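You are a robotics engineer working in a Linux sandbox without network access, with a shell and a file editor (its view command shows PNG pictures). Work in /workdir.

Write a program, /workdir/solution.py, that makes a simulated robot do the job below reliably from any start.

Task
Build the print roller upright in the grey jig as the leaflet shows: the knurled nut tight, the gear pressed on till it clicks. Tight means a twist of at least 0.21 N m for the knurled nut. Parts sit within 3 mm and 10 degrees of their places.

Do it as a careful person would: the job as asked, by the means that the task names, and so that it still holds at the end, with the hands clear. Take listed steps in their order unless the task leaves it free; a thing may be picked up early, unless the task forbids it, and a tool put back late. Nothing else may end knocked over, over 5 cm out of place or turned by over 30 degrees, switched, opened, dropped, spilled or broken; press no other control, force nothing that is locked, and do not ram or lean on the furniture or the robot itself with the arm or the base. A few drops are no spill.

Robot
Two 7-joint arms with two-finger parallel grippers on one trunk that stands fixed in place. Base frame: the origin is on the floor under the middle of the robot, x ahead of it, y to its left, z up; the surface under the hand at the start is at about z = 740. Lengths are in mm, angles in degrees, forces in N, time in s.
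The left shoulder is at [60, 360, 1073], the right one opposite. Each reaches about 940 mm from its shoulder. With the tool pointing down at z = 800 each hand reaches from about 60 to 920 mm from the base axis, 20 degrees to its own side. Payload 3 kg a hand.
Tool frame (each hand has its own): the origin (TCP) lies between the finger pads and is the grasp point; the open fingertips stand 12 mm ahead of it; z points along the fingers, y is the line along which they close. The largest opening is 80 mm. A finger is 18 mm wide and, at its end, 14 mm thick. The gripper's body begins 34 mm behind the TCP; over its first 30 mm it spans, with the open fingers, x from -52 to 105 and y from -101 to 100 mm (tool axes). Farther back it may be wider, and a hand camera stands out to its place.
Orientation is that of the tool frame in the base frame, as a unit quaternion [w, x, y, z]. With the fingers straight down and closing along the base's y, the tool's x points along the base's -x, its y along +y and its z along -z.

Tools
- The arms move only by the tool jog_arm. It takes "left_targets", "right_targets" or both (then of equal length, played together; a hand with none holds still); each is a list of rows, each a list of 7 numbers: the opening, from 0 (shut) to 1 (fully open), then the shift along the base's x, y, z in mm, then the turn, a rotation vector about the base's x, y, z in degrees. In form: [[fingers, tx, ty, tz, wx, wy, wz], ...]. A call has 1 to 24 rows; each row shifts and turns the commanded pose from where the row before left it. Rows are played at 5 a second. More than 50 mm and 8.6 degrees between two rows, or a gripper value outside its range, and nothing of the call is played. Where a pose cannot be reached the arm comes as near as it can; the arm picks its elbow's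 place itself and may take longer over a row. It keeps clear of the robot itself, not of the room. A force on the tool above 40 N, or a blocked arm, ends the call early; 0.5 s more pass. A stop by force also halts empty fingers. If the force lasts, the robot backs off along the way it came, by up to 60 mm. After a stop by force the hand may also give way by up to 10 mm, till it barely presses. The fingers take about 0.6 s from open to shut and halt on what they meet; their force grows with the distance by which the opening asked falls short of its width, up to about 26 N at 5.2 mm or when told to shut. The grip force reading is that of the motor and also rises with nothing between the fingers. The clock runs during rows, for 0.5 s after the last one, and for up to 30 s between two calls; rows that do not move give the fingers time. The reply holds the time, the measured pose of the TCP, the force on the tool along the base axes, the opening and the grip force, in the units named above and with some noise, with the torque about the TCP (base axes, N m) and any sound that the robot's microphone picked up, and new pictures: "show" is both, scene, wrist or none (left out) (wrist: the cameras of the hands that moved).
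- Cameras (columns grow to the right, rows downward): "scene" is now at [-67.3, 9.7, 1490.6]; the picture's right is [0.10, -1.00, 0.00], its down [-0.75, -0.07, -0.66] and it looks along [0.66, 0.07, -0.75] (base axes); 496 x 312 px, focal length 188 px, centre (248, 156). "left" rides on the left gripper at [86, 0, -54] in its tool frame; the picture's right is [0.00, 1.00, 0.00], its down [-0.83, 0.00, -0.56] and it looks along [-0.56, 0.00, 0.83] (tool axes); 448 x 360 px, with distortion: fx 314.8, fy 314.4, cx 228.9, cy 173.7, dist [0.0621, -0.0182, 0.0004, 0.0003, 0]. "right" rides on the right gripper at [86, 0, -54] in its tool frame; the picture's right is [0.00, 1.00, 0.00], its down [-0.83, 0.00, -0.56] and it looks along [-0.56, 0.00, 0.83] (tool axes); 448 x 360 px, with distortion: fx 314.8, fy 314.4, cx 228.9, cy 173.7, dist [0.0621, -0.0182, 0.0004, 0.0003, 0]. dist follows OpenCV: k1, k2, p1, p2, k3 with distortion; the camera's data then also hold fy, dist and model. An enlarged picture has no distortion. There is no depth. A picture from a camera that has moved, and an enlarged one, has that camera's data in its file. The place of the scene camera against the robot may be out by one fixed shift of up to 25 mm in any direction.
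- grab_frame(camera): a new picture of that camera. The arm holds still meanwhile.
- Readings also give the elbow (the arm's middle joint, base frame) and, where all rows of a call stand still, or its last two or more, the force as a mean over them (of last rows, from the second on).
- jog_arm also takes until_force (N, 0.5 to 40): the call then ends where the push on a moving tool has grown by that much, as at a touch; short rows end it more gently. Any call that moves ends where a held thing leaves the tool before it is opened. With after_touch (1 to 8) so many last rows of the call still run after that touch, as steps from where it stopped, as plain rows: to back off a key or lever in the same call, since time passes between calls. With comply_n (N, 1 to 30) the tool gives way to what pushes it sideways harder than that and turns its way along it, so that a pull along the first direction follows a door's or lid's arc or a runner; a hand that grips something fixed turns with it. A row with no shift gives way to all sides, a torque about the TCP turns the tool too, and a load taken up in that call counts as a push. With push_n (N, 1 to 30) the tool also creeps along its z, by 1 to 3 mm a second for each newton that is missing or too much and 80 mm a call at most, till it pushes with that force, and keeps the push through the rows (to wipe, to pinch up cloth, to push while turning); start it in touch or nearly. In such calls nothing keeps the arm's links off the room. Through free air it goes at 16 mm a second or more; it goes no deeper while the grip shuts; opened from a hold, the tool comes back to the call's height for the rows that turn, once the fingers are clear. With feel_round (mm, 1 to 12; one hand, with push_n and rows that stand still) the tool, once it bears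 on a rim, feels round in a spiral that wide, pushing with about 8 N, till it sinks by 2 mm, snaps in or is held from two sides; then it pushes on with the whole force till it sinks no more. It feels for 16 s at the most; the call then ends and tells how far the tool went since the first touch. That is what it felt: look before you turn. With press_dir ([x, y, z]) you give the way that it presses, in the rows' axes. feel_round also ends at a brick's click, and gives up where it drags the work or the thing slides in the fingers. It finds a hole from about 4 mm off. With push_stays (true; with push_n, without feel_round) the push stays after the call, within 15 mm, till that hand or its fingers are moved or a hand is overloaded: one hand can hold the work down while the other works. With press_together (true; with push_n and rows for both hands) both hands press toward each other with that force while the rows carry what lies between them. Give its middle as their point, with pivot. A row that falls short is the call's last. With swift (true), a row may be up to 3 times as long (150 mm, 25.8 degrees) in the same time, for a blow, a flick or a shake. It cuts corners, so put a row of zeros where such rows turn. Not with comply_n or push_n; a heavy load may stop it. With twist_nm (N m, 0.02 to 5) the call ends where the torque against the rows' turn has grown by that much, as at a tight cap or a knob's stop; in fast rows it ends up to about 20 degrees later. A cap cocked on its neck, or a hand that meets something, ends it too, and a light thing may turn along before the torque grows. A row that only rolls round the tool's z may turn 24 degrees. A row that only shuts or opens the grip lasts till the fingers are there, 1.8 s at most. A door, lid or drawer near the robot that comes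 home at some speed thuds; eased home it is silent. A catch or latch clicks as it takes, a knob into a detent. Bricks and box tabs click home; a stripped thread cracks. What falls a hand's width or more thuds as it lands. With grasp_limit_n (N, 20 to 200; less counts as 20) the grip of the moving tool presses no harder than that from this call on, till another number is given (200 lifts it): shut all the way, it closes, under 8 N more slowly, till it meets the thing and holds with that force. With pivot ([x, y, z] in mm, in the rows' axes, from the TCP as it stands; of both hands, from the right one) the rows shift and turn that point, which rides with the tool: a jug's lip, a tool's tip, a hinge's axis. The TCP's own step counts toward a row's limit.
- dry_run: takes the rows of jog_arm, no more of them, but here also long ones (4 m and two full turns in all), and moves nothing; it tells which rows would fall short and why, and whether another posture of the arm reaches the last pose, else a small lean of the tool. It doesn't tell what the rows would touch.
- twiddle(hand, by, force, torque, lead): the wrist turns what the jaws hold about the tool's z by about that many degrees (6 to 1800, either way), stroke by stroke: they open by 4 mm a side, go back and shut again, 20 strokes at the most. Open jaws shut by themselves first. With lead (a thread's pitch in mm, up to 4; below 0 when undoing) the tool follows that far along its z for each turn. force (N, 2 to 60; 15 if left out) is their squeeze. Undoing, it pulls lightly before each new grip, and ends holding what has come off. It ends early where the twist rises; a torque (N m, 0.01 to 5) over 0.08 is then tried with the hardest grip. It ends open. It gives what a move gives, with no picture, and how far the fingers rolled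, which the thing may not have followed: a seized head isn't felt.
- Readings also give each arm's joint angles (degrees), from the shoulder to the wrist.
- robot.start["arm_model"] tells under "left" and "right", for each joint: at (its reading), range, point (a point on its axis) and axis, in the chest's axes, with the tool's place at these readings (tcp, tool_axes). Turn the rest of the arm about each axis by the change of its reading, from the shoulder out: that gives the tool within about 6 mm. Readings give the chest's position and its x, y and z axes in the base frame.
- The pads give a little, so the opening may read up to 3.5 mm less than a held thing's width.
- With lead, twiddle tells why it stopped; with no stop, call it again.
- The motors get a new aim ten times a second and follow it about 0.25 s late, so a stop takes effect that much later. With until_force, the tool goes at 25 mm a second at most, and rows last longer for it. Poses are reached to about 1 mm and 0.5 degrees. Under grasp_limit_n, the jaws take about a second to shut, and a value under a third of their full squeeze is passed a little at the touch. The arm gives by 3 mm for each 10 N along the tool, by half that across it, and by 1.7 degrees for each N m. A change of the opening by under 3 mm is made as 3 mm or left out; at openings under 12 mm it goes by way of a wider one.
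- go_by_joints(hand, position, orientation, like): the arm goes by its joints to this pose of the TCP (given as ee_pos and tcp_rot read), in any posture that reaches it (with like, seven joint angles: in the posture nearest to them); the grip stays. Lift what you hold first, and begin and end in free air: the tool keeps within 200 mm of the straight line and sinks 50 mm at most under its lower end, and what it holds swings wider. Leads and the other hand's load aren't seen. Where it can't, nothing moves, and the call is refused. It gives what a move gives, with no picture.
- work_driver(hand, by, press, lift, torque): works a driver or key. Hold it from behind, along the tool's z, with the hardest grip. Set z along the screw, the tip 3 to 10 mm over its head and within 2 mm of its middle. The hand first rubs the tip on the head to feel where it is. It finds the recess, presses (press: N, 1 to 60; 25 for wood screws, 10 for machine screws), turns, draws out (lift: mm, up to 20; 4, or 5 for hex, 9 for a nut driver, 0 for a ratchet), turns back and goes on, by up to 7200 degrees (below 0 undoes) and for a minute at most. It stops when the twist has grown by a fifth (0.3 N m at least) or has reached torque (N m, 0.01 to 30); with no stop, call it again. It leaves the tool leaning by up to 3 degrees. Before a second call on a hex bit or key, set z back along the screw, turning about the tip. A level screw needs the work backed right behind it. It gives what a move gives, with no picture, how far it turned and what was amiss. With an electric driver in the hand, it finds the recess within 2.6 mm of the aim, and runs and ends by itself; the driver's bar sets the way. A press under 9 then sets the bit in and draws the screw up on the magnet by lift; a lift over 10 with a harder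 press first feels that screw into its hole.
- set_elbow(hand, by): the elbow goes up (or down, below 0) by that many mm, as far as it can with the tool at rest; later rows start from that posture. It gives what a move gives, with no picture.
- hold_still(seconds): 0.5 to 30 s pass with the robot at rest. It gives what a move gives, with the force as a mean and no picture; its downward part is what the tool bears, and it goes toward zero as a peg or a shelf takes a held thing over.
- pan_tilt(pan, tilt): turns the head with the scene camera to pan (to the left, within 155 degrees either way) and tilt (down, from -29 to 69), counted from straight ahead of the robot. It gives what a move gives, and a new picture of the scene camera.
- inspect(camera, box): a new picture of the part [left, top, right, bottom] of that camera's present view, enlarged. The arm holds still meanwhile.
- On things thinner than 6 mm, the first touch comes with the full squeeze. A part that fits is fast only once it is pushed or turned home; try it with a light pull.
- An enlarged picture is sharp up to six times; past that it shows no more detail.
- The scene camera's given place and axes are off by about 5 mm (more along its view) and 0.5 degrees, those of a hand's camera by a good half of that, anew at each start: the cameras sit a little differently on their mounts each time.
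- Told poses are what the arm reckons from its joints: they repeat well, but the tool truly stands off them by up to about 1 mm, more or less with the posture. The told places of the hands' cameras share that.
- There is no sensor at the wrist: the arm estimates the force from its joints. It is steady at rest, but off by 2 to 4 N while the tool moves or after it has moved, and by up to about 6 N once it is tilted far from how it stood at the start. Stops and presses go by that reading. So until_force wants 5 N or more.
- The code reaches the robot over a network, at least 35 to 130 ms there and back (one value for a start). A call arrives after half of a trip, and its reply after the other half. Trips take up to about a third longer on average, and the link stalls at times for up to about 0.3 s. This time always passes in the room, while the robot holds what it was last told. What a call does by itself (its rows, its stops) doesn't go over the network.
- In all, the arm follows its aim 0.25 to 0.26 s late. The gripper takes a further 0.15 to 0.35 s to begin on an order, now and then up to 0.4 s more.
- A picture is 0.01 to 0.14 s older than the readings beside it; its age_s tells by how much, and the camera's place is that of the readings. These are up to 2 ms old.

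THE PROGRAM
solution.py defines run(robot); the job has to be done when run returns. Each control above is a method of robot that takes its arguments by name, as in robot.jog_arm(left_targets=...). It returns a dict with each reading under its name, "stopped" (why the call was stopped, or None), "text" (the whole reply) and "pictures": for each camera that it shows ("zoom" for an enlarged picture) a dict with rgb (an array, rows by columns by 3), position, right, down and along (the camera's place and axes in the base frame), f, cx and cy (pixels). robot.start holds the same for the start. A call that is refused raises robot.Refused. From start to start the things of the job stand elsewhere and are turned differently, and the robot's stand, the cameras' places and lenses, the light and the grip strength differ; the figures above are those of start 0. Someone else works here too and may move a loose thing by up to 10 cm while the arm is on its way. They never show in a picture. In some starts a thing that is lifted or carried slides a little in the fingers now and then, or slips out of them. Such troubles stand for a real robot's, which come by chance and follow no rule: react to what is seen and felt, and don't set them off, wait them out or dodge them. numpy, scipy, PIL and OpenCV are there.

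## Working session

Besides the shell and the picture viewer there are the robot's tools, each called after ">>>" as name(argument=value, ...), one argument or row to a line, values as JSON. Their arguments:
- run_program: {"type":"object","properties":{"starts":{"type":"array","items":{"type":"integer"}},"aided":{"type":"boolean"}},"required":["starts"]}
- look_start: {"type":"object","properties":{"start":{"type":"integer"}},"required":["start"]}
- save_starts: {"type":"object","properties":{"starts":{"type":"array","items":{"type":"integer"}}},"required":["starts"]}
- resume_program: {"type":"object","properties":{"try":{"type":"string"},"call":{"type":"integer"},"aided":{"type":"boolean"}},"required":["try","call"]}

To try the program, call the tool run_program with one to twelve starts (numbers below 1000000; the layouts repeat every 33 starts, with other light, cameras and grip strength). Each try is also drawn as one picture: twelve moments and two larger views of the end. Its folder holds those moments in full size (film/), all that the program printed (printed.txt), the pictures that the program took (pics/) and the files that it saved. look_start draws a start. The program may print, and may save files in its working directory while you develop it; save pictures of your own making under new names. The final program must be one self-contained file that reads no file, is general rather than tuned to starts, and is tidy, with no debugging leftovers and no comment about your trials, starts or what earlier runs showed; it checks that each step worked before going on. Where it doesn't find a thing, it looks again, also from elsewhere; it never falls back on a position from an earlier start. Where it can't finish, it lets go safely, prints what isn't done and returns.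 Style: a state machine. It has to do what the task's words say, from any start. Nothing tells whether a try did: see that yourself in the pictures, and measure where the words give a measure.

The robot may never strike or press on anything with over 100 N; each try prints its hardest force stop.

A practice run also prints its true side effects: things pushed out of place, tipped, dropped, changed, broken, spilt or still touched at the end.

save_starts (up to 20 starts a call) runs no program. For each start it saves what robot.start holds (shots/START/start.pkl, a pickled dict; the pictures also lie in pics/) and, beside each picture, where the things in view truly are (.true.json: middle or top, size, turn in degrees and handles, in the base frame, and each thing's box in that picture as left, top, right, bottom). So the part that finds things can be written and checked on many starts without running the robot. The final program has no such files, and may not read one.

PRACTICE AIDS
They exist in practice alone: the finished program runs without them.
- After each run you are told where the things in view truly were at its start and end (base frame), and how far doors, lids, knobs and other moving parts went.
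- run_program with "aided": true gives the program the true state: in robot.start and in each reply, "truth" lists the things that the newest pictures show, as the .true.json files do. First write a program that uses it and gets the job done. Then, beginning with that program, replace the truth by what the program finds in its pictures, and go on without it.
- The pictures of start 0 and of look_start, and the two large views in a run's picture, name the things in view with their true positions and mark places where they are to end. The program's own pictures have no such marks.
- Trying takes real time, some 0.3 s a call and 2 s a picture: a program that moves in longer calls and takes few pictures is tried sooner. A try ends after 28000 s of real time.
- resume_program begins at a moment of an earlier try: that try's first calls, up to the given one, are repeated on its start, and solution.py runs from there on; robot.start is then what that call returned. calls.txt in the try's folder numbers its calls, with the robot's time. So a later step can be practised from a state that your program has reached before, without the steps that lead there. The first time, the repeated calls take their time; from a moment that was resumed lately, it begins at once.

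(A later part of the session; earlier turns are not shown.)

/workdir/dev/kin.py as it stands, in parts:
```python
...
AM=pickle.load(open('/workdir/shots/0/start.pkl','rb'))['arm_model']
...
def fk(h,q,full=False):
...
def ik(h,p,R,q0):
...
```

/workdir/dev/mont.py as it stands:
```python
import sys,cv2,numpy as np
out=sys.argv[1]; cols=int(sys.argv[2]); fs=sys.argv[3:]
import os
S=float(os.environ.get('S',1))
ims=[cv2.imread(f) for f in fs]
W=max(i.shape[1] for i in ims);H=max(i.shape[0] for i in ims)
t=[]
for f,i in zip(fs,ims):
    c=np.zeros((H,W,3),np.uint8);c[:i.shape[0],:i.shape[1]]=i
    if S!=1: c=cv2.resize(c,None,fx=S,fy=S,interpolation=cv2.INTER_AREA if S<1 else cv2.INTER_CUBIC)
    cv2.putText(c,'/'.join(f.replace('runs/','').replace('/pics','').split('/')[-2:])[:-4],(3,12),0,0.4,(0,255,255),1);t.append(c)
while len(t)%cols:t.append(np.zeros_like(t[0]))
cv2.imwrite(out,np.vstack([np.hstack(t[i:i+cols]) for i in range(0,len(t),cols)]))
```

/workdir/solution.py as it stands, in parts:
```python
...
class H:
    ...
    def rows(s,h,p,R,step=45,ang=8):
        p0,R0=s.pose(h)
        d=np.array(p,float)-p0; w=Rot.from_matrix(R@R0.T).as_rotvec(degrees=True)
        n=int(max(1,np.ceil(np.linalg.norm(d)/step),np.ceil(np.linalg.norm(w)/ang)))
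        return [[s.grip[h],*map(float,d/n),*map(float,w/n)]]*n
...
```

View /workdir/dev/a.png

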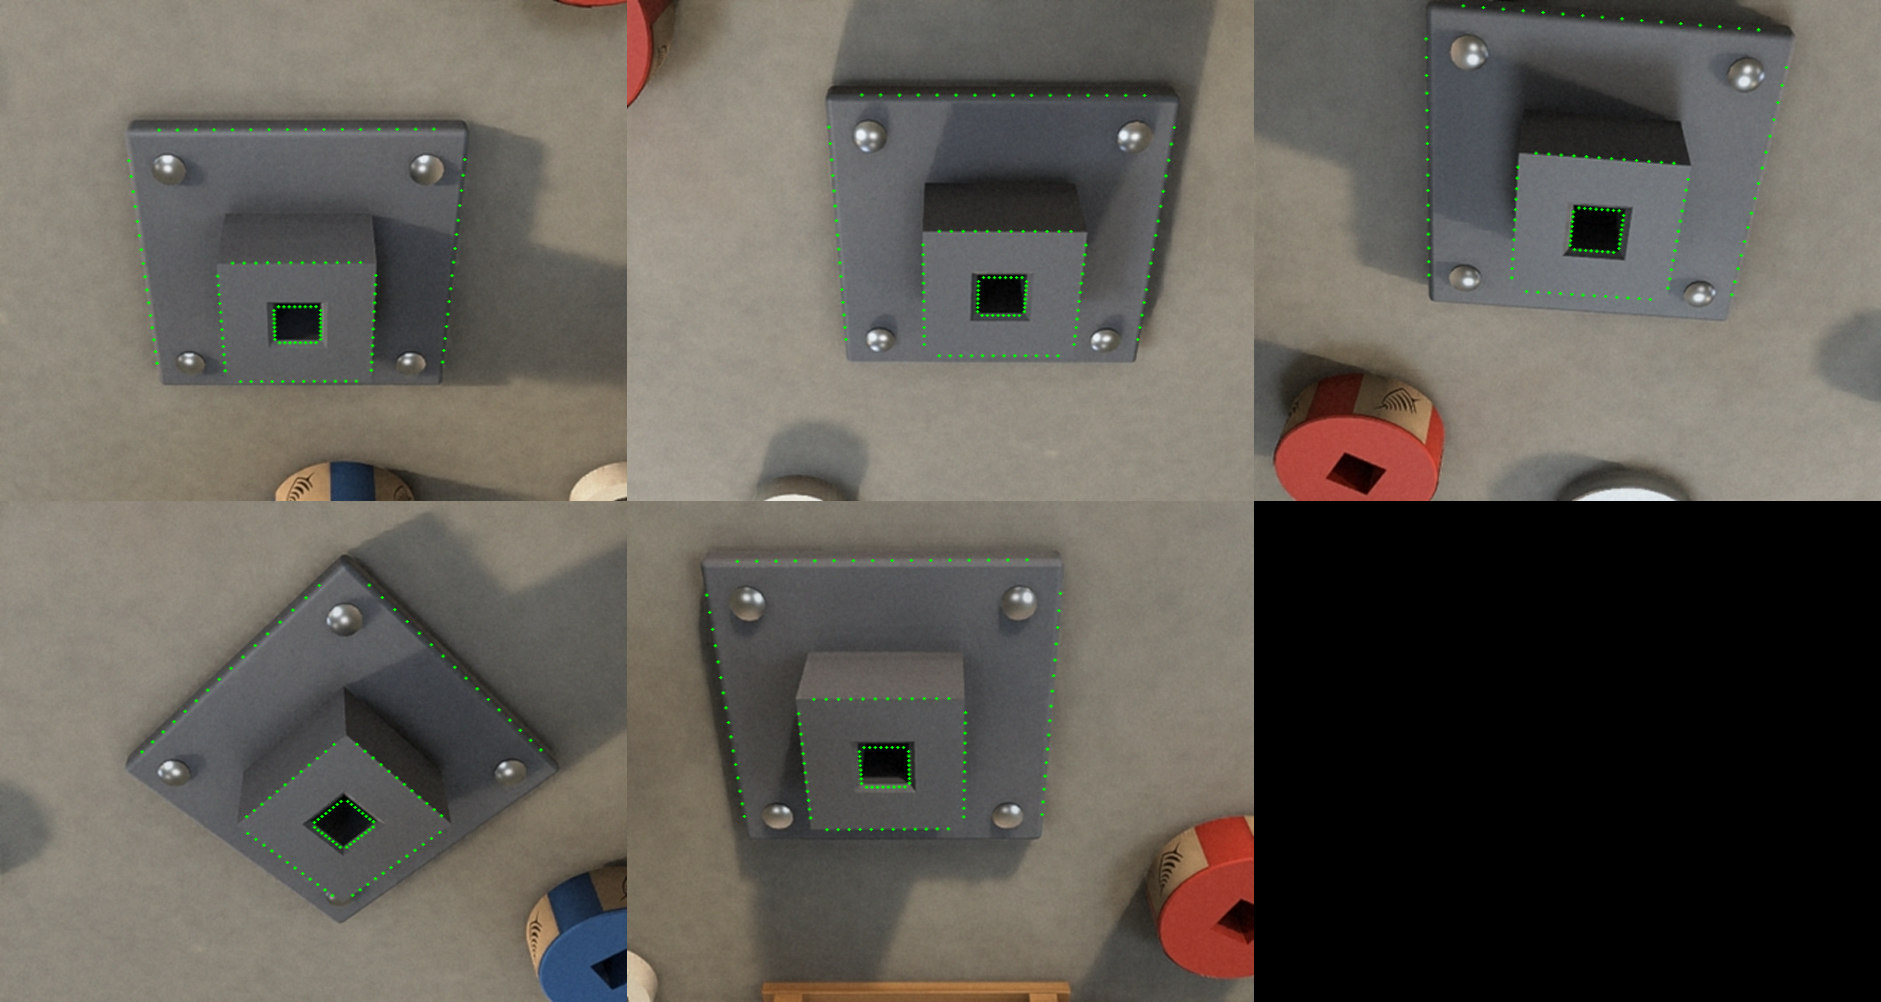

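```bash
cd /workdir; cat > dev/lib1.py <<'E'
import numpy as np, cv2, pickle
from scipy.spatial.transform import Rotation as Rot
np.set_printoptions(precision=2,suppress=True,linewidth=200)
DOWN = np.diag([-1.,1.,-1.])
def rz(a): return Rot.from_euler('z',a,degrees=True).as_matrix()
def rx(a): return Rot.from_euler('x',a,degrees=True).as_matrix()
def ry(a): return Rot.from_euler('y',a,degrees=True).as_matrix()
def q2m(q): return Rot.from_quat([q[1],q[2],q[3],q[0]]).as_matrix()
CAMP=np.array([86.,0,-54]); CAMA=np.array([-0.5604,0,0.8282])
def view_pose(X,R,dist): return np.array(X,float)-R@CAMA*dist-R@CAMP
def proj(p,X):
    d=np.array(X,float)-p['position']; z=d@p['along']
    return np.stack([p['cx']+p['f']*(d@p['right'])/z,p['cy']+p['f']*(d@p['down'])/z],-1)
KNOWN=('ee_pos','tcp_rot','contact_force','wrist_torque','width','grasp_force','joint angles','elbow')
class H:
    def __init__(s,robot,grip=1.0):
        s.r=robot; s.last=robot.start; s.grip={'left':grip,'right':1.0}
        if 'left_ee_pos' not in s.last: s.last=robot.hold_still(seconds=0.5)
    def pose(s,h='left'): return np.array(s.last[h+'_ee_pos']), q2m(s.last[h+'_tcp_rot'])
    def show(s,tag,h='left'):
        l=s.last
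        ex={k:v for k,v in l.items() if k.split('_',1)[-1] not in KNOWN and k not in('text','pictures','truth','time_s','chest position','chest axes','head pan, tilt') and v is not None and 'joints allow' not in k}
        print(f"{l['time_s']:6.1f} {tag}: p{l[h+'_ee_pos']} q{[int(a) for a in l[h+'_joint angles']]} F{l[h+'_contact_force']} T{l[h+'_wrist_torque']} w{l[h+'_width']} g{l[h+'_grasp_force']}",ex or '')
    def jog(s,rows,h='left',tag='jog',**k):
        for i in range(0,len(rows),24):
            s.last=s.r.jog_arm(**{h+'_targets':[[float(a) for a in r] for r in rows[i:i+24]]},**k)
            if s.last['stopped']: break
        s.show(tag,h); return s.last
    def rel(s,d,w=(0,0,0),h='left',step=45,ang=8,tag=None,**k):
        d=np.array(d,float);w=np.array(w,float)
        n=int(max(1,np.ceil(np.linalg.norm(d)/step),np.ceil(np.linalg.norm(w)/ang)))
        return s.jog([[s.grip[h],*d/n,*w/n]]*n,h,tag or f'rel {d} {w}',**k)
    def move(s,p,R,h='left',**k):
        p0,R0=s.pose(h)
        r=s.rel(np.array(p,float)-p0,Rot.from_matrix(R@R0.T).as_rotvec(degrees=True),h,tag=f'move {np.round(p,1)}',**k)
        e=Rot.from_matrix(R@s.pose(h)[1].T).as_rotvec(degrees=True)
        if np.linalg.norm(e)>0.7: print('    rot err',e)
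        return r
    def fingers(s,w,h='left',**k):
        s.grip[h]=w/80; return s.jog([[w/80,0,0,0,0,0,0]]*3,h,f'fingers {w}',**k)
    def still(s,t=0.6,h='left'):
        s.last=s.r.hold_still(seconds=t); s.show('still',h)
    def zoom(s,box,name,cam='left'):
        r=s.r.inspect(camera=cam,box=[int(b) for b in box]); p=r['pictures']['zoom']
        s.save(p,name,r); return r
    def shot(s,name,cam='left'):
        r=s.r.grab_frame(camera=cam); p=r['pictures'][cam]; s.save(p,name,r); return r
    def save(s,p,name,r):
        p['truth']=r.get('truth'); p['last']={k:v for k,v in s.last.items() if k not in('pictures','arm_model')}
        cv2.imwrite(name+'.png',np.ascontiguousarray(p['rgb'][:,:,::-1])); pickle.dump(p,open(name+'.pkl','wb'))
    def zoom_at(s,X,half,name,cam='left'):
        if cam=='scene': c=s.r.grab_frame(camera='scene')['pictures']['scene']; W,Hh=496,312
        else:
            p0,R=s.pose(cam); W,Hh=448,360
            c=dict(position=p0+R@CAMP,along=R@CAMA,right=R[:,1],down=R@np.array([-0.8282,0,-0.5604]),f=314.8,cx=228.9,cy=173.7)
        u=proj(c,X); z=(np.array(X)-c['position'])@c['along']; w=max(half*c['f']/z,26)
        return s.zoom([max(0,u[0]-w*1.244),max(0,u[1]-w),min(W,u[0]+w*1.244),min(Hh,u[1]+w)],name,cam)
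def tell(r,*names):
    for t in r.get('truth') or []:
        if any(n in t['name'] for n in names): print('    truth',{k:v for k,v in t.items() if k not in('box','size')})
E
cat dev/lib1.py > solution.py; cat >> solution.py <<'E'
def run(robot):
    h=H(robot)
    J=np.array([763,135,770.])
    Rv=rz(55)@ry(-42)@DOWN
    h.move(view_pose(J+[0,0,70],Rv,430),Rv,'right')
    h.move([550,170,1000],rz(-90)@DOWN)
    h.grip['left']=0.45
    R=rx(22)@rz(180)@DOWN
    G=np.array([765,270,769.])
    h.move(G-R[:,2]*150,R); h.still(); h.still(); h.rel([0,0,0])
    h.move(G-R[:,2]*40,R); h.still(); h.shot('a0'); h.zoom_at(G+[0,0,30],100,'r0','right')
    h.move(G-R[:,2]*2,R,until_force=8); h.still(); h.shot('a1'); h.zoom_at(G+[0,0,30],100,'r1','right')
    h.fingers(0); tell(h.shot('a2'),'spindle','leaf')
    h.rel([0,0,15],until_force=15); tell(h.shot('a3'),'spindle','leaf')
    h.rel([-60,-110,170]); tell(h.shot('a4'),'spindle','leaf'); h.still()
    for i in range(6):
        h.rel([0,0,0],[0,-15,0],ang=4)
    tell(h.shot('a5'),'spindle'); h.shot('r5','right'); h.shot('s5','scene')
    print(h.last['text'])
E
```

```text
(no output)
```

>>> run_program(
  starts=[0],
  aided=true,
)

```text
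start 0: the program ran to its end; ended at 31 s after 30 calls; force stops 0; side effects: pr spindle is still touched; picture: runs/009_start0/film.png
truly, at the start (base frame, mm): square spindle middle [763.0, 270.0, 769.0], turned 0.0 degrees; bearer disc middle [618.0, 109.0, 744.0], turned -75.0 degrees; red print ring middle [591.0, -108.0, 750.0], turned -66.0 degrees; white spacer middle [698.0, 13.0, 744.0], turned -93.0 degrees; blue print ring middle [400.0, 153.0, 750.0], turned 72.0 degrees; white spacer middle [443.0, 328.0, 744.0], turned -161.0 degrees; red print ring middle [658.0, 202.0, 750.0], turned 61.0 degrees; white spacer middle [871.0, 250.0, 744.0], turned -33.0 degrees; blue print ring middle [878.0, 150.0, 750.0], turned -6.0 degrees; bearer disc middle [558.0, 208.0, 744.0], turned 97.0 degrees; knurled nut middle [474.0, 44.0, 746.0], turned 86.0 degrees; black drive gear middle [532.0, 51.0, 745.0], turned -94.0 degrees; leaflet middle [727.0, 413.0, 873.0], turned 1.0 degrees
truly, at the end (base frame, mm): square spindle middle [706.0, 160.0, 954.0], turned 22.0 degrees; bearer disc middle [618.0, 109.0, 744.0], turned -75.0 degrees; red print ring middle [591.0, -108.0, 750.0], turned -66.0 degrees; white spacer middle [698.0, 13.0, 744.0], turned -93.0 degrees; blue print ring middle [400.0, 153.0, 750.0], turned 72.0 degrees; white spacer middle [443.0, 328.0, 744.0], turned -161.0 degrees; red print ring middle [658.0, 202.0, 750.0], turned 61.0 degrees; white spacer middle [871.0, 250.0, 744.0], turned -33.0 degrees; blue print ring middle [878.0, 150.0, 750.0], turned -6.0 degrees; bearer disc middle [558.0, 208.0, 744.0], turned 97.0 degrees; knurled nut middle [474.0, 44.0, 746.0], turned 86.0 degrees; black drive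 gear middle [532.0, 51.0, 745.0], turned -94.0 degrees; leaflet middle [727.0, 413.0, 873.0], turned 1.0 degrees; yellow delivery plate middle [987.0, 175.0, 758.0], turned 0.0 degrees; feed table middle [987.0, 83.0, 757.0], turned 0.0 degrees; tall white bearing middle [1087.0, 106.0, 759.0], turned -1.0 degrees
'yaw': 1.0, 'tilt': 0, 'foot_top_z': [740.0, 1005.0]}
  21.7 rel [ -60. -110.  170.] [0. 0. 0.]: p[704.7, 159.4, 955.8] q[16, 34, 8, 86, -26, 70, -145] F[-2.2, -0.4, -3.1] T[0.18, -0.13, 0.0] w13.8 g25.7 
    truth {'name': 'square spindle', 'centre': [703.0, 160.0, 955.0], 'yaw': 90.0, 'tilt': 90, 'foot_top_z': [937.0, 974.0]}
    truth {'name': 'leaflet', 'centre': [727.0, 413.0, 873.0], 'yaw': 1.0, 'tilt': 0, 'foot_top_z': [740.0, 1005.0]}
  22.9 still: p[705.0, 159.4, 955.7] q[16, 34, 8, 86, -26, 70, -145] F[-1.9, -0.5, -3.3] T[0.19, -0.09, -0.02] w13.8 g26.1 {'left_mean force': [-2.0, -0.43, -3.3], 'right_mean force': [-0.84, -3.14, 0.81]}
  24.3 rel [0. 0. 0.] [  0. -15.   0.]: p[704.4, 158.9, 955.2] q[17, 27, 5, 100, -36, 53, -132] F[-1.7, 0.8, -2.4] T[-0.07, -0.13, -0.08] w13.8 g26.0 
  25.6 rel [0. 0. 0.] [  0. -15.   0.]: p[704.9, 158.9, 955.6] q[22, 24, 0, 108, -52, 41, -113] F[-1.9, 0.4, -2.1] T[-0.09, -0.17, 0.0] w13.8 g26.2 
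  27.0 rel [0. 0. 0.] [  0. -15.   0.]: p[704.7, 158.7, 955.3] q[28, 22, -6, 112, -75, 35, -86] F[-0.4, 1.9, -1.1] T[-0.12, -0.04, -0.12] w13.8 g26.2 
  28.6 rel [0. 0. 0.] [  0. -15.   0.]: p[704.4, 158.7, 955.5] q[33, 23, -10, 114, -99, 39, -59] F[-3.0, 1.3, -1.4] T[-0.09, -0.19, -0.18] w13.8 g26.3 
  29.9 rel [0. 0. 0.] [  0. -15.   0.]: p[705.2, 159.8, 956.0] q[36, 25, -11, 117, -114, 51, -38] F[-2.0, 2.5, -1.2] T[-0.04, -0.08, -0.3] w13.8 g26.0 
  31.3 rel [0. 0. 0.] [  0. -15.   0.]: p[704.4, 159.3, 956.1] q[41, 29, -13, 118, -121, 65, -23] F[-2.6, 1.6, -0.7] T[-0.01, -0.1, -0.17] w13.8 g26.1 
    truth {'name': 'square spindle', 'centre': [706.0, 160.0, 954.0], 'yaw': 22.0, 'tilt': 0, 'foot_top_z': [864.0, 1044.0]}
time_s: 31.3
left_ee_pos: [704.4, 159.3, 956.1]
left_tcp_rot: [-0.135, 0.692, 0.135, 0.696]
left_contact_force: [-2.6, 1.6, -0.7]
left_wrist_torque: [-0.01, -0.1, -0.17]
left_width: 13.8
left_grasp_force: 26.1
left_joint angles: [41.7, 29.2, -13.7, 118.3, -121.1, 65.8, -23.8]
left_elbow: [240.0, 225.0, 1310.1]
right_ee_pos: [581.7, -125.2, 960.9]
right_tcp_rot: [0.316, -0.432, 0.828, 0.165]
right_contact_force: [-0.9, -2.5, 0.3]
right_wrist_torque: [0.39, -0.11, 0.12]
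right_width: 79.9
right_grasp_force: 0.1
right_joint angles: [19.5, 7.0, 6.5, 133.6, 84.8, 18.4, -107.7]
right_elbow: [169.8, -310.9, 1377.0]
left joints allow a turn about the tool's z of: [190.0, -140.0]
chest position: [-0.0, -0.1, 1073.0]
chest axes: [[1.0, 0.0, 0.0], [0.0, 1.0, -0.0001], [0.0, 0.0001, 1.0]]
head pan, tilt: [5.7, 48.6]
```

```bash
cd /workdir/runs/009_start0; head -18 printed.txt | cut -c1-260; python3 ../../dev/mont.py ../../dev/a.png 4 a0.png a1.png a2.png a3.png r0.png r1.png a5.png s5.png
```

```text
   2.4 move [ 581.  -124.9  960.8]: p[582.0, -125.2, 960.7] q[19, 7, 6, 133, 85, 18, -108] F[-2.3, -2.0, 0.7] T[0.22, -0.29, 0.01] w79.9 g0.0 
   5.4 move [ 550  170 1000]: p[550.0, 169.7, 1000.2] q[16, 1, 4, 128, 0, 50, -68] F[-0.6, 1.3, -0.2] T[-0.2, 0.12, -0.01] w79.9 g0.0 
   8.3 move [765.  213.8 908.1]: p[764.8, 215.0, 907.9] q[11, 45, 6, 75, -27, 69, -151] F[-2.0, -0.4, -0.6] T[0.18, -0.07, 0.04] w36.2 g0.0 
   9.5 still: p[764.7, 214.9, 908.2] q[12, 45, 6, 75, -27, 69, -150] F[-2.2, -0.6, -0.6] T[0.21, -0.12, -0.02] w36.2 g0.0 {'left_mean force': [-2.18, -0.64, -0.55], 'right_mean force': [-0.17, -3.96, 1.5]}
  10.7 still: p[764.7, 214.9, 908.1] q[12, 45, 6, 75, -27, 69, -150] F[-2.1, -0.6, -0.5] T[0.19, -0.1, -0.01] w36.2 g0.0 {'left_mean force': [-2.17, -0.59, -0.57], 'right_mean force': [-0.16, -3.98, 1.52]}
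  11.4 rel [0. 0. 0.] [0. 0. 0.]: p[764.7, 214.8, 908.2] q[12, 45, 6, 75, -27, 69, -150] F[-2.1, -0.6, -0.7] T[0.22, -0.09, -0.02] w36.2 g0.0 {'left_mean force': [-2.13, -0.61, -0.56], 'right_mean force': [-0.16, -3.98, 1.51]}
  12.6 move [765.  255.  806.1]: p[765.5, 254.5, 807.1] q[9, 52, 4, 78, -30, 58, -149] F[-1.4, -1.0, 0.7] T[0.06, 0.02, -0.09] w36.2 g0.0 
  13.7 still: p[765.1, 254.6, 806.0] q[9, 52, 4, 78, -30, 58, -149] F[-0.9, -1.1, -0.2] T[0.16, 0.11, 0.02] w36.2 g0.0 {'left_mean force': [-0.94, -1.03, -0.18], 'right_mean force': [-0.96, -3.28, 1.06]}
  15.9 move [765.  269.3 770.9]: p[765.1, 269.0, 770.9] q[8, 55, 4, 77, -31, 55, -149] F[-2.0, 0.0, 0.1] T[0.01, -0.05, 0.07] w36.2 g0.1 
  17.1 still: p[765.1, 269.1, 770.6] q[8, 55, 4, 77, -31, 55, -149] F[-2.1, -0.1, -0.2] T[0.04, -0.09, 0.06] w36.2 g0.0 {'left_mean force': [-2.02, -0.08, -0.17], 'right_mean force': [-0.91, -3.29, 1.03]}
  18.7 fingers 0: p[764.9, 268.2, 772.1] q[8, 55, 4, 78, -31, 54, -148] F[-2.1, -2.4, 3.7] T[-0.01, 0.15, -0.01] w13.8 g25.8 {'left_mean force': [-2.08, -1.44, 1.78], 'right_mean force': [-0.92, -3.27, 1.01]}
    truth {'name': 'square spindle', 'centre': [763.0, 269.0, 771.0], 'yaw': 90.0, 'tilt': 90, 'foot_top_z': [753.0, 789.0]}
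    truth {'name': 'leaflet', 'centre': [727.0, 413.0, 873.0], 'yaw': 1.0, 'tilt': 0, 'foot_top_z': [740.0, 1005.0]}
  20.0 rel [ 0.  0. 15.] [0. 0. 0.]: p[764.9, 269.3, 785.3] q[8, 53, 4, 79, -31, 55, -148] F[-1.9, 0.9, -2.5] T[0.02, -0.19, 0.0] w13.8 g25.8 
    truth {'name': 'square spindle', 'centre': [763.0, 270.0, 784.0], 'yaw': 90.0, 'tilt': 90, 'foot_top_z': [766.0, 803.0]}
    truth {'name': 'leaflet', 'centre': [727.0, 413.0, 873.0], 'yaw': 1.0, 'tilt': 0, 'foot_top_z': [740.0, 1005.0]}
  21.7 rel [ -60. -110.  170.] [0. 0. 0.]: p[704.7, 159.4, 955.8] q[16, 34, 8, 86, -26, 70, -145] F[-2.2, -0.4, -3.1] T[0.18, -0.13, 0.0] w13.8 g25.7 
    truth {'name': 'square spindle', 'centre': [703.0, 160.0, 955.0], 'yaw': 90.0, 'tilt': 90, 'foot_top_z': [937.0, 974.0]}
```

View /workdir/dev/a.png

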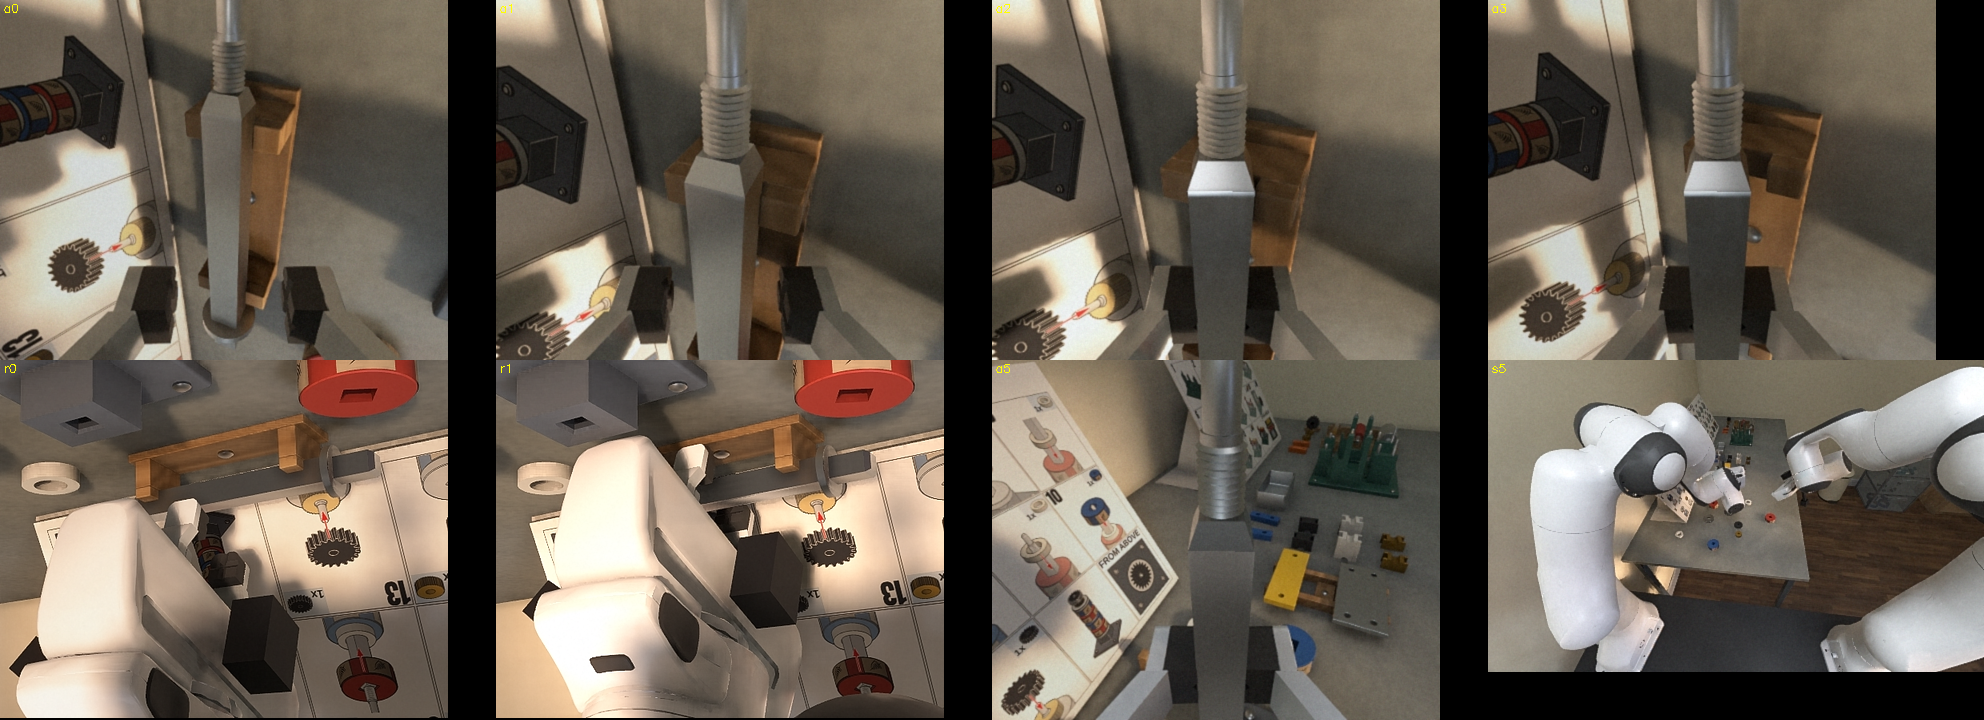

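```bash
cd /workdir; cat > dev/t1.py <<'E'
from kin import *
import warnings; warnings.simplefilter('ignore')
np.set_printoptions(precision=0,suppress=True,linewidth=200)
rng=np.random.default_rng(0); rg=np.array(AM['left']['range'])
for jig in [(763,135),(713,235),(713,285),(763,285),(813,285)]:
  for a in [0,10,18]:
    R=ry(-90+a)@rz(180)@DOWN
    print(jig,a)
    S=[]
    for sw in [-90,-70,-50,-30,30,50,70,90]:
      for j5 in (130,70):
        q0=[sw,60,-sw*.8,110,-j5*np.sign(sw),40,0]
        q,e=ik('left',np.array([*jig,850.]),R,q0)
        if e==0:
            _,_,P,A=fk('left',q,True); S.append((np.minimum(q-rg[:,0],rg[:,1]-q).min(),q,P[3],P[4]))
    for s in sorted(S,key=lambda s:-s[0])[:3]: print('   ',round(s[0]),*s[1:])
E
cd dev; python3 t1.py; cd ..
cat dev/lib1.py > solution.py; cat >> solution.py <<'E'
def run(robot):
    h=H(robot,0)
    J=np.array([763,135,770.])
    R=ry(-90)@rz(180)@DOWN
    h.move(J+[-1.5,0,92+15],R); h.still(); h.move(J+[-1.5,0,92+5],R); h.still(); tell(h.zoom_at(J+[0,0,10],35,'r0','right'),'spindle')
    h.rel([0,0,-30],until_force=8,step=3); tell(h.zoom_at(J+[0,0,10],35,'r1','right'),'spindle')
    h.jog([[0]*7]*5,push_n=10,feel_round=3,press_dir=[0,0,-1]); print(h.last['text']); tell(h.zoom_at(J+[0,0,10],35,'r2','right'),'spindle')
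    h.fingers(40); tell(h.zoom_at(J+[0,0,10],35,'r3','right'),'spindle')
    h.rel([-50,0,30]); h.shot('a1')
    h.rel([-50,0,100]);
    h.move([660,135,1000],rz(22)@R)
    h.move([660,135,1000],rx(22)@rz(180)@DOWN,ang=5)
    h.move([600,135,1000],rz(-90)@DOWN)
    h.move([600,135,1000],DOWN)
    tell(h.zoom_at(J+[0,0,80],100,'r4','right'),'spindle')
E
```

```text
(763, 135) 0
    29 [  71.   68.  -54.  101. -135.   41.   20.] [ 226.   88. 1145.] [556. 105. 933.]
    29 [  72.   70.  -56.  101. -134.   39.   22.] [ 221.   83. 1136.] [556. 102. 932.]
    27 [  66.   63.  -48.  102. -137.   45.   16.] [ 240.  104. 1168.] [556. 111. 935.]
(763, 135) 10
    21 [  67.   63.  -52.   99. -143.   30.   20.] [ 238.  104. 1171.] [573. 104. 967.]
    21 [  67.   63.  -52.   99. -143.   30.   20.] [ 239.  105. 1173.] [574. 105. 967.]
    21 [  73.   71.  -60.   97. -143.   25.   30.] [ 221.   82. 1135.] [572.  90. 961.]
(763, 135) 18
    18 [  51.   50.  -35.   98. -146.   28.    3.] [ 276.  168. 1226.] [593. 130. 998.]
    17 [  52.   50.  -36.   98. -147.   27.    5.] [ 274.  164. 1223.] [593. 128. 997.]
    17 [  40.   45.  -22.  100. -147.   32.   -6.] [ 292.  204. 1242.] [593. 144. 997.]
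(713, 235) 0
    20 [  76.   69.  -58.  118. -144.   48.   37.] [ 201.   74. 1144.] [506. 182. 920.]
    19 [  82.   80.  -64.  117. -142.   42.   46.] [ 177.   56. 1092.] [506. 171. 911.]
    19 [  74.   66.  -56.  119. -145.   51.   34.] [ 211.   84. 1161.] [506. 186. 923.]
(713, 235) 10
    8 [  71.   59.  -56.  118. -156.   41.   34.] [ 220.  103. 1195.] [522. 185. 958.]
    8 [  77.   68.  -61.  117. -156.   37.   44.] [ 200.   77. 1155.] [520. 174. 948.]
    8 [  71.   59.  -55.  118. -156.   41.   34.] [ 221.  104. 1196.] [522. 186. 958.]
(713, 235) 18
    2 [  40.   37.  -27.  118. -162.   40.    7.] [ 273.  229. 1283.] [543. 225. 997.]
    2 [  53.   42.  -40.  117. -162.   37.   17.] [ 258.  183. 1264.] [542. 209. 994.]
    2 [  54.   43.  -40.  117. -162.   37.   17.] [ 257.  182. 1263.] [542. 209. 994.]
(713, 285) 0
    18 [  79.   81.  -64.  120. -146.   47.   52.] [ 193.   62. 1086.] [506. 216. 905.]
    15 [  74.   71.  -59.  121. -149.   52.   43.] [ 216.   80. 1136.] [506. 225. 915.]
    14 [  71.   66.  -56.  122. -150.   55.   38.] [ 227.   93. 1159.] [506. 230. 919.]
(713, 285) 10
    3 [  76.   73.  -64.  119. -161.   41.   54.] [ 207.   74. 1132.] [518. 214. 937.]
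    3 [  74.   68.  -62.  120. -161.   43.   49.] [ 216.   84. 1152.] [519. 219. 943.]
    2 [  69.   60.  -57.  121. -162.   45.   40.] [ 233.  110. 1192.] [521. 229. 953.]
(713, 285) 18
(763, 285) 0
    16 [  72.   83.  -65.  109. -147.   44.   50.] [ 230.   81. 1078.] [556. 217. 906.]
    14 [  67.   73.  -59.  111. -150.   49.   42.] [ 248.   98. 1124.] [556. 227. 916.]
    12 [  64.   68.  -56.  111. -152.   51.   37.] [ 259.  111. 1147.] [556. 232. 920.]
(763, 285) 10
    2 [  69.   74.  -63.  109. -162.   38.   52.] [ 243.   94. 1123.] [569. 215. 939.]
    1 [  66.   70.  -60.  109. -163.   39.   48.] [ 250.  104. 1142.] [569. 220. 944.]
    1 [  61.   63.  -55.  110. -163.   41.   39.] [ 265.  127. 1177.] [571. 230. 954.]
(763, 285) 18
(813, 285) 0
    14 [  64.   85.  -65.   98. -148.   39.   48.] [ 265.  106. 1068.] [606. 219. 909.]
    13 [  60.   76.  -59.   99. -151.   44.   40.] [ 280.  121. 1109.] [606. 229. 918.]
    12 [  57.   71.  -54.  100. -152.   47.   35.] [ 289.  135. 1132.] [606. 235. 922.]
(813, 285) 10
    1 [  61.   76.  -62.   96. -163.   33.   51.] [ 278.  120. 1111.] [619. 217. 940.]
    1 [  59.   72.  -59.   97. -163.   34.   46.] [ 284.  129. 1128.] [620. 221. 946.]
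    0 [  54.   66.  -53.   97. -164.   36.   38.] [ 295.  150. 1158.] [621. 231. 955.]
(813, 285) 18
```

>>> resume_program(
  try="009_start0",
  call=27,
  aided=true,
)

```text
start 0: the program ran to its end; ended at 72 s after 19 calls; force stops 0; side effects: none; picture: runs/010_start0/film.png
truly, at the start (base frame, mm): square spindle middle [763.0, 270.0, 769.0], turned 0.0 degrees; bearer disc middle [618.0, 109.0, 744.0], turned -75.0 degrees; red print ring middle [591.0, -108.0, 750.0], turned -66.0 degrees; white spacer middle [698.0, 13.0, 744.0], turned -93.0 degrees; blue print ring middle [400.0, 153.0, 750.0], turned 72.0 degrees; white spacer middle [443.0, 328.0, 744.0], turned -161.0 degrees; red print ring middle [658.0, 202.0, 750.0], turned 61.0 degrees; white spacer middle [871.0, 250.0, 744.0], turned -33.0 degrees; blue print ring middle [878.0, 150.0, 750.0], turned -6.0 degrees; bearer disc middle [558.0, 208.0, 744.0], turned 97.0 degrees; knurled nut middle [474.0, 44.0, 746.0], turned 86.0 degrees; black drive gear middle [532.0, 51.0, 745.0], turned -94.0 degrees; leaflet middle [727.0, 413.0, 873.0], turned 1.0 degrees
truly, at the end (base frame, mm): square spindle middle [765.0, 135.0, 840.0], turned 1.0 degrees; bearer disc middle [618.0, 109.0, 744.0], turned -75.0 degrees; red print ring middle [591.0, -108.0, 750.0], turned -66.0 degrees; white spacer middle [698.0, 13.0, 744.0], turned -93.0 degrees; blue print ring middle [400.0, 153.0, 750.0], turned 72.0 degrees; white spacer middle [443.0, 328.0, 744.0], turned -161.0 degrees; red print ring middle [658.0, 202.0, 750.0], turned 61.0 degrees; white spacer middle [871.0, 250.0, 744.0], turned -33.0 degrees; blue print ring middle [878.0, 150.0, 750.0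], turned -6.0 degrees; bearer disc middle [558.0, 208.0, 744.0], turned 97.0 degrees; knurled nut middle [474.0, 44.0, 746.0], turned 86.0 degrees; black drive gear middle [532.0, 51.0, 745.0], turned -94.0 degrees; leaflet middle [727.0, 413.0, 873.0], turned 1.0 degrees
 [-0.68, 2.87, 6.94], 'right_mean force': [-0.94, -2.21, 0.69], 'the left tool went since the first touch': [-1.2, -0.6, -0.5]}
time_s: 55.9
left_ee_pos: [760.9, 134.2, 840.8]
left_tcp_rot: [-0.009, 0.7, 0.006, 0.714]
left_contact_force: [1.6, 6.4, 7.2]
left_mean force: [-0.68, 2.87, 6.94]
left_wrist_torque: [0.37, -0.16, -0.27]
left_width: 13.8
left_grasp_force: 25.9
left_joint angles: [36.8, 48.6, -14.2, 104.9, -147.8, 62.2, -5.2]
left_elbow: [303.9, 203.1, 1222.0]
right_ee_pos: [581.5, -124.9, 960.7]
right_tcp_rot: [0.316, -0.432, 0.828, 0.165]
right_contact_force: [-0.9, -2.4, 0.7]
right_mean force: [-0.94, -2.21, 0.69]
right_wrist_torque: [0.29, -0.08, 0.1]
right_width: 79.9
right_grasp_force: 0.0
right_joint angles: [19.4, 7.0, 6.5, 133.6, 84.8, 18.4, -107.7]
right_elbow: [170.0, -311.0, 1376.9]
left joints allow a turn about the tool's z of: [250.0, -140.0]
the left tool went since the first touch: [-1.2, -0.6, -0.5]
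chest position: [-0.0, -0.1, 1073.0]
chest axes: [[1.0, 0.0, 0.0], [0.0, 1.0, -0.0001], [0.0, 0.0001, 1.0]]
head pan, tilt: [5.7, 48.6]
    truth {'name': 'square spindle', 'centre': [763.0, 134.0, 840.0], 'yaw': 1.0, 'tilt': 1, 'foot_top_z': [750.0, 931.0]}
  58.3 fingers 40: p[760.9, 134.2, 840.8] q[36, 48, -14, 104, -147, 62, -5] F[-2.4, 1.6, 2.4] T[0.06, 0.05, -0.22] w40.0 g0.1 {'left_mean force': [-2.4, 1.78, 2.4], 'right_mean force': [-0.85, -2.45, 0.76]}
    truth {'name': 'square spindle', 'centre': [765.0, 135.0, 840.0], 'yaw': 1.0, 'tilt': 0, 'foot_top_z': [750.0, 930.0]}
  59.4 rel [-50.   0.  30.] [0. 0. 0.]: p[707.3, 131.7, 867.7] q[40, 39, -14, 117, -148, 64, -4] F[-1.7, 2.0, 1.6] T[0.11, -0.14, -0.23] w40.0 g0.1 
  60.6 rel [-50.   0. 100.] [0. 0. 0.]: p[657.6, 131.1, 967.0] q[43, 19, -15, 131, -146, 61, -11] F[-2.4, 2.9, 1.8] T[0.09, 0.08, -0.36] w40.0 g0.2 
  61.7 move [ 660  135 1000]: p[659.4, 134.8, 1000.4] q[46, 20, -13, 125, -117, 68, -28] F[-2.1, 1.4, 1.7] T[0.1, -0.05, -0.16] w40.0 g0.1 
  66.1 move [ 660  135 1000]: p[659.4, 135.2, 1000.9] q[25, 25, 0, 93, -21, 72, -145] F[-1.9, 0.6, -0.4] T[0.05, -0.07, -0.03] w40.0 g0.1 
  69.2 move [ 600  135 1000]: p[601.2, 135.3, 999.5] q[26, 10, -4, 115, 1, 53, -68] F[-0.3, -0.1, -1.8] T[-0.01, 0.01, 0.14] w40.0 g0.0 
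  72.2 move [ 600  135 1000]: p[599.8, 135.1, 999.2] q[36, 10, -13, 115, 3, 53, 20] F[-2.4, 0.3, 0.4] T[-0.04, -0.12, 0.08] w40.0 g0.1 
    truth {'name': 'square spindle', 'centre': [765.0, 135.0, 840.0], 'yaw': 1.0, 'tilt': 0, 'foot_top_z': [750.0, 930.0]}
```

```bash
cd /workdir/runs/010_start0; head -8 printed.txt | cut -c1-360; cat calls.txt | tail -4; python3 ../../dev/mont.py ../../dev/a.png 3 r0.png r1.png r2.png r3.png a1.png r4.png
```

```text
  32.4 move [761.5 135.  877. ]: p[762.0, 134.5, 877.0] q[36, 43, -14, 107, -150, 58, -5] F[-2.9, 1.5, 0.9] T[0.11, 0.11, -0.15] w13.8 g26.9 
  33.6 still: p[761.9, 135.4, 876.7] q[36, 43, -14, 107, -150, 58, -5] F[-2.8, 1.7, 0.5] T[0.11, 0.07, -0.15] w13.8 g26.3 {'left_mean force': [-2.73, 1.7, 0.52], 'right_mean force': [-1.14, -2.15, 0.25]}
  34.3 move [761.5 135.  867. ]: p[761.9, 134.0, 867.3] q[36, 44, -14, 106, -149, 59, -5] F[-1.8, 2.4, -0.8] T[0.11, 0.0, -0.16] w13.8 g26.4 
  35.5 still: p[761.7, 134.4, 867.2] q[36, 44, -14, 106, -150, 59, -5] F[-1.9, 2.3, -0.8] T[0.09, 0.01, -0.14] w13.8 g26.0 {'left_mean force': [-1.91, 2.42, -0.59], 'right_mean force': [-1.13, -2.19, 0.29]}
    truth {'name': 'square spindle', 'centre': [763.0, 134.0, 866.0], 'yaw': -1.0, 'tilt': 0, 'foot_top_z': [776.0, 956.0]}
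  38.7 rel [  0.   0. -30.] [0. 0. 0.]: p[762.2, 134.9, 841.5] q[36, 48, -14, 104, -149, 60, -4] F[-0.4, 1.5, -0.2] T[0.13, -0.14, -0.12] w13.8 g25.9 {'stopped': "stopped in row 10 (left hand): the force on the tool changed by as much as was asked; the commanded pose now lies on the row's line, as far along as the tool got", 'stopped in row 10 (left hand)': 
    truth {'name': 'square spindle', 'centre': [764.0, 135.0, 840.0], 'yaw': 0.0, 'tilt': 1, 'foot_top_z': [750.0, 930.0]}
  55.9 jog: p[760.9, 134.2, 840.8] q[36, 48, -14, 104, -147, 62, -5] F[1.6, 6.4, 7.2] T[0.37, -0.16, -0.27] w13.8 g25.9 {'left_mean force': [-0.68, 2.87, 6.94], 'right_mean force': [-0.94, -2.21, 0.69], 'the left tool went since the first touch': [-1.2, -0.6, -0.5]}
43 66.1 s jog_arm
44 69.2 s jog_arm
45 72.2 s jog_arm
46 72.2 s inspect
```

View /workdir/dev/a.png

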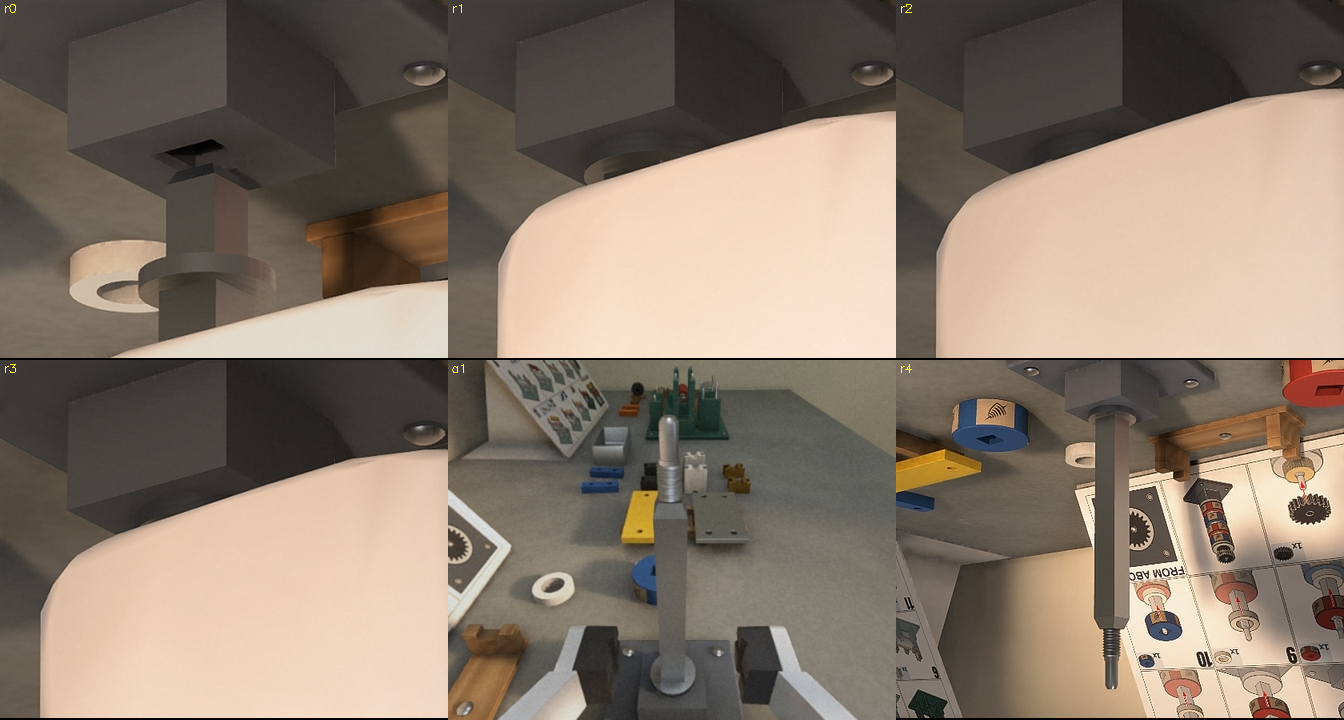

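```bash
cd /workdir; cat dev/lib1.py > solution.py; cat >> solution.py <<'E'
def run(robot):
    h=H(robot,1)
    J=np.array([765,135,770.])
    def put(P,yaw,t,name):
        yaw=(yaw+45)%90-45
        R=rz(yaw)@DOWN
        zt=max(740+13.5,740+t+3)
        h.grip['left']=0.9
        h.move([P[0],P[1],1000],R)
        h.move([P[0],P[1],800],R); h.still(); h.move([P[0],P[1],zt],R,step=15); h.still()
        h.fingers(0); off=np.array([P[0],P[1],740])-h.pose()[0]; off=R.T@off; off[1]=0
        h.rel([0,0,200]); tell(h.shot(name+'0'),name)
        h.move(J+[0,0,170]-DOWN@off,DOWN); h.still(); h.shot(name+'1')
        h.move(J+[0,0,160]-DOWN@off,DOWN)
        h.move([*(J-DOWN@off)[:2],930-31],DOWN,until_force=8); h.shot(name+'2');  h.zoom_at(J+[0,0,120],50,name+'r1','right')
        h.fingers(70); h.still()
        tell(h.zoom_at(J+[0,0,60],70,name+'r2','right'),name,'spindle')
        h.rel([0,0,100])
    put([618,109],-75,8,'disc')
    put([658,202],61,20,'red')
E
```

```text
(no output)
```

>>> resume_program(
  try="010_start0",
  call=45,
  aided=true,
)

```text
start 0: the program ran to its end; ended at 111 s after 38 calls; force stops 0; side effects: none; picture: runs/011_start0/film.png
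truly, at the start (base frame, mm): square spindle middle [763.0, 270.0, 769.0], turned 0.0 degrees; bearer disc middle [618.0, 109.0, 744.0], turned -75.0 degrees; red print ring middle [591.0, -108.0, 750.0], turned -66.0 degrees; white spacer middle [698.0, 13.0, 744.0], turned -93.0 degrees; blue print ring middle [400.0, 153.0, 750.0], turned 72.0 degrees; white spacer middle [443.0, 328.0, 744.0], turned -161.0 degrees; red print ring middle [658.0, 202.0, 750.0], turned 61.0 degrees; white spacer middle [871.0, 250.0, 744.0], turned -33.0 degrees; blue print ring middle [878.0, 150.0, 750.0], turned -6.0 degrees; bearer disc middle [558.0, 208.0, 744.0], turned 97.0 degrees; knurled nut middle [474.0, 44.0, 746.0], turned 86.0 degrees; black drive gear middle [532.0, 51.0, 745.0], turned -94.0 degrees; leaflet middle [727.0, 413.0, 873.0], turned 1.0 degrees
truly, at the end (base frame, mm): square spindle middle [765.0, 135.0, 840.0], turned 1.0 degrees; bearer disc middle [765.0, 134.0, 780.0], turned -89.0 degrees; red print ring middle [591.0, -108.0, 750.0], turned -66.0 degrees; white spacer middle [698.0, 13.0, 744.0], turned -93.0 degrees; blue print ring middle [400.0, 153.0, 750.0], turned 72.0 degrees; white spacer middle [443.0, 328.0, 744.0], turned -161.0 degrees; red print ring middle [661.0, 211.0, 750.0], turned 59.0 degrees; white spacer middle [871.0, 250.0, 744.0], turned -33.0 degrees; blue print ring middle [878.0, 150.0, 750.0], turned -6.0 degrees; bearer disc middle [558.0, 208.0, 744.0], turned 97.0 degrees; knurled nut middle [474.0, 44.0, 746.0], turned 86.0 degrees; black drive gear middle [532.0, 51.0, 745.0], turned -94.0 degrees; leaflet middle [727.0, 413.0, 873.0], turned 1.0 degrees; yellow delivery plate middle [987.0, 175.0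, 758.0], turned 0.0 degrees; feed table middle [987.0, 83.0, 757.0], turned 0.0 degrees; tall white bearing middle [1087.0, 106.0, 759.0], turned -1.0 degrees
00.] [0. 0. 0.]: p[658.3, 201.9, 963.0] q[23, 19, -9, 109, 3, 51, -16] F[-2.5, 0.1, -0.3] T[0.04, -0.15, 0.07] w40.8 g0.1 {'stopped': 'stopped in row 5 (left hand): the held thing left the tool; the commanded pose is now the measured one', 'heard': 'thud', 'stopped in row 5 (left hand)': 'the held thing left the tool; the commanded pose is now the measured one'}
    truth {'name': 'red print ring', 'centre': [591.0, -108.0, 750.0], 'yaw': -66.0, 'tilt': 0, 'foot_top_z': [740.0, 760.0]}
    truth {'name': 'red print ring', 'centre': [661.0, 211.0, 750.0], 'yaw': 59.0, 'tilt': 0, 'foot_top_z': [740.0, 760.0]}
 103.3 move [765.5 135.  963.2]: p[765.1, 135.2, 963.9] q[25, 41, -11, 74, 8, 65, 13] F[-1.6, 0.1, -0.6] T[-0.1, -0.06, -0.03] w0.0 g14.1 
 104.4 still: p[765.0, 135.0, 963.8] q[25, 41, -11, 74, 8, 65, 13] F[-1.6, 0.0, -0.9] T[-0.11, -0.06, -0.02] w0.0 g13.4 {'left_mean force': [-1.68, -0.1, -0.95], 'right_mean force': [-0.86, -3.51, 1.35]}
 105.3 move [765.5 135.  953.2]: p[766.1, 135.2, 953.6] q[25, 42, -11, 74, 8, 64, 13] F[-1.2, -0.2, -0.1] T[0.08, -0.07, 0.03] w0.0 g13.7 
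 106.8 move [765.5 135.  899. ]: p[766.6, 135.1, 941.7] q[25, 42, -10, 74, 8, 62, 13] F[-0.9, -0.5, 0.2] T[0.17, 0.0, 0.02] w0.0 g13.7 {'stopped': "stopped in row 1 (left hand): the force on the tool changed by as much as was asked; the commanded pose now lies on the row's line, as far along as the tool got", 'stopped in row 1 (left hand)': "the force on the tool changed by as much as was asked; the commanded pose now lies on the row's line, as far along as the tool got"}
 108.7 fingers 70: p[765.9, 135.0, 941.6] q[25, 43, -10, 74, 8, 63, 13] F[-1.8, 0.2, -0.6] T[0.04, -0.06, 0.02] w70.2 g0.0 {'left_mean force': [-1.69, -0.08, -0.42], 'right_mean force': [-0.07, -2.84, 0.71]}
 109.9 still: p[765.9, 135.0, 941.7] q[25, 42, -10, 74, 8, 63, 13] F[-1.9, 0.1, -0.6] T[0.09, -0.06, 0.03] w70.2 g0.1 {'left_mean force': [-1.88, 0.07, -0.5], 'right_mean force': [0.0, -2.83, 0.51]}
    truth {'name': 'square spindle', 'centre': [765.0, 135.0, 840.0], 'yaw': 1.0, 'tilt': 0, 'foot_top_z': [750.0, 930.0]}
    truth {'name': 'red print ring', 'centre': [591.0, -108.0, 750.0], 'yaw': -66.0, 'tilt': 0, 'foot_top_z': [740.0, 760.0]}
    truth {'name': 'red print ring', 'centre': [661.0, 211.0, 750.0], 'yaw': 59.0, 'tilt': 0, 'foot_top_z': [740.0, 760.0]}
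 111.1 rel [  0.   0. 100.] [0. 0. 0.]: p[766.1, 135.2, 1041.3] q[24, 38, -10, 66, 7, 75, 14] F[-1.4, -0.4, -0.9] T[0.02, -0.01, 0.0] w70.2 g0.1
```

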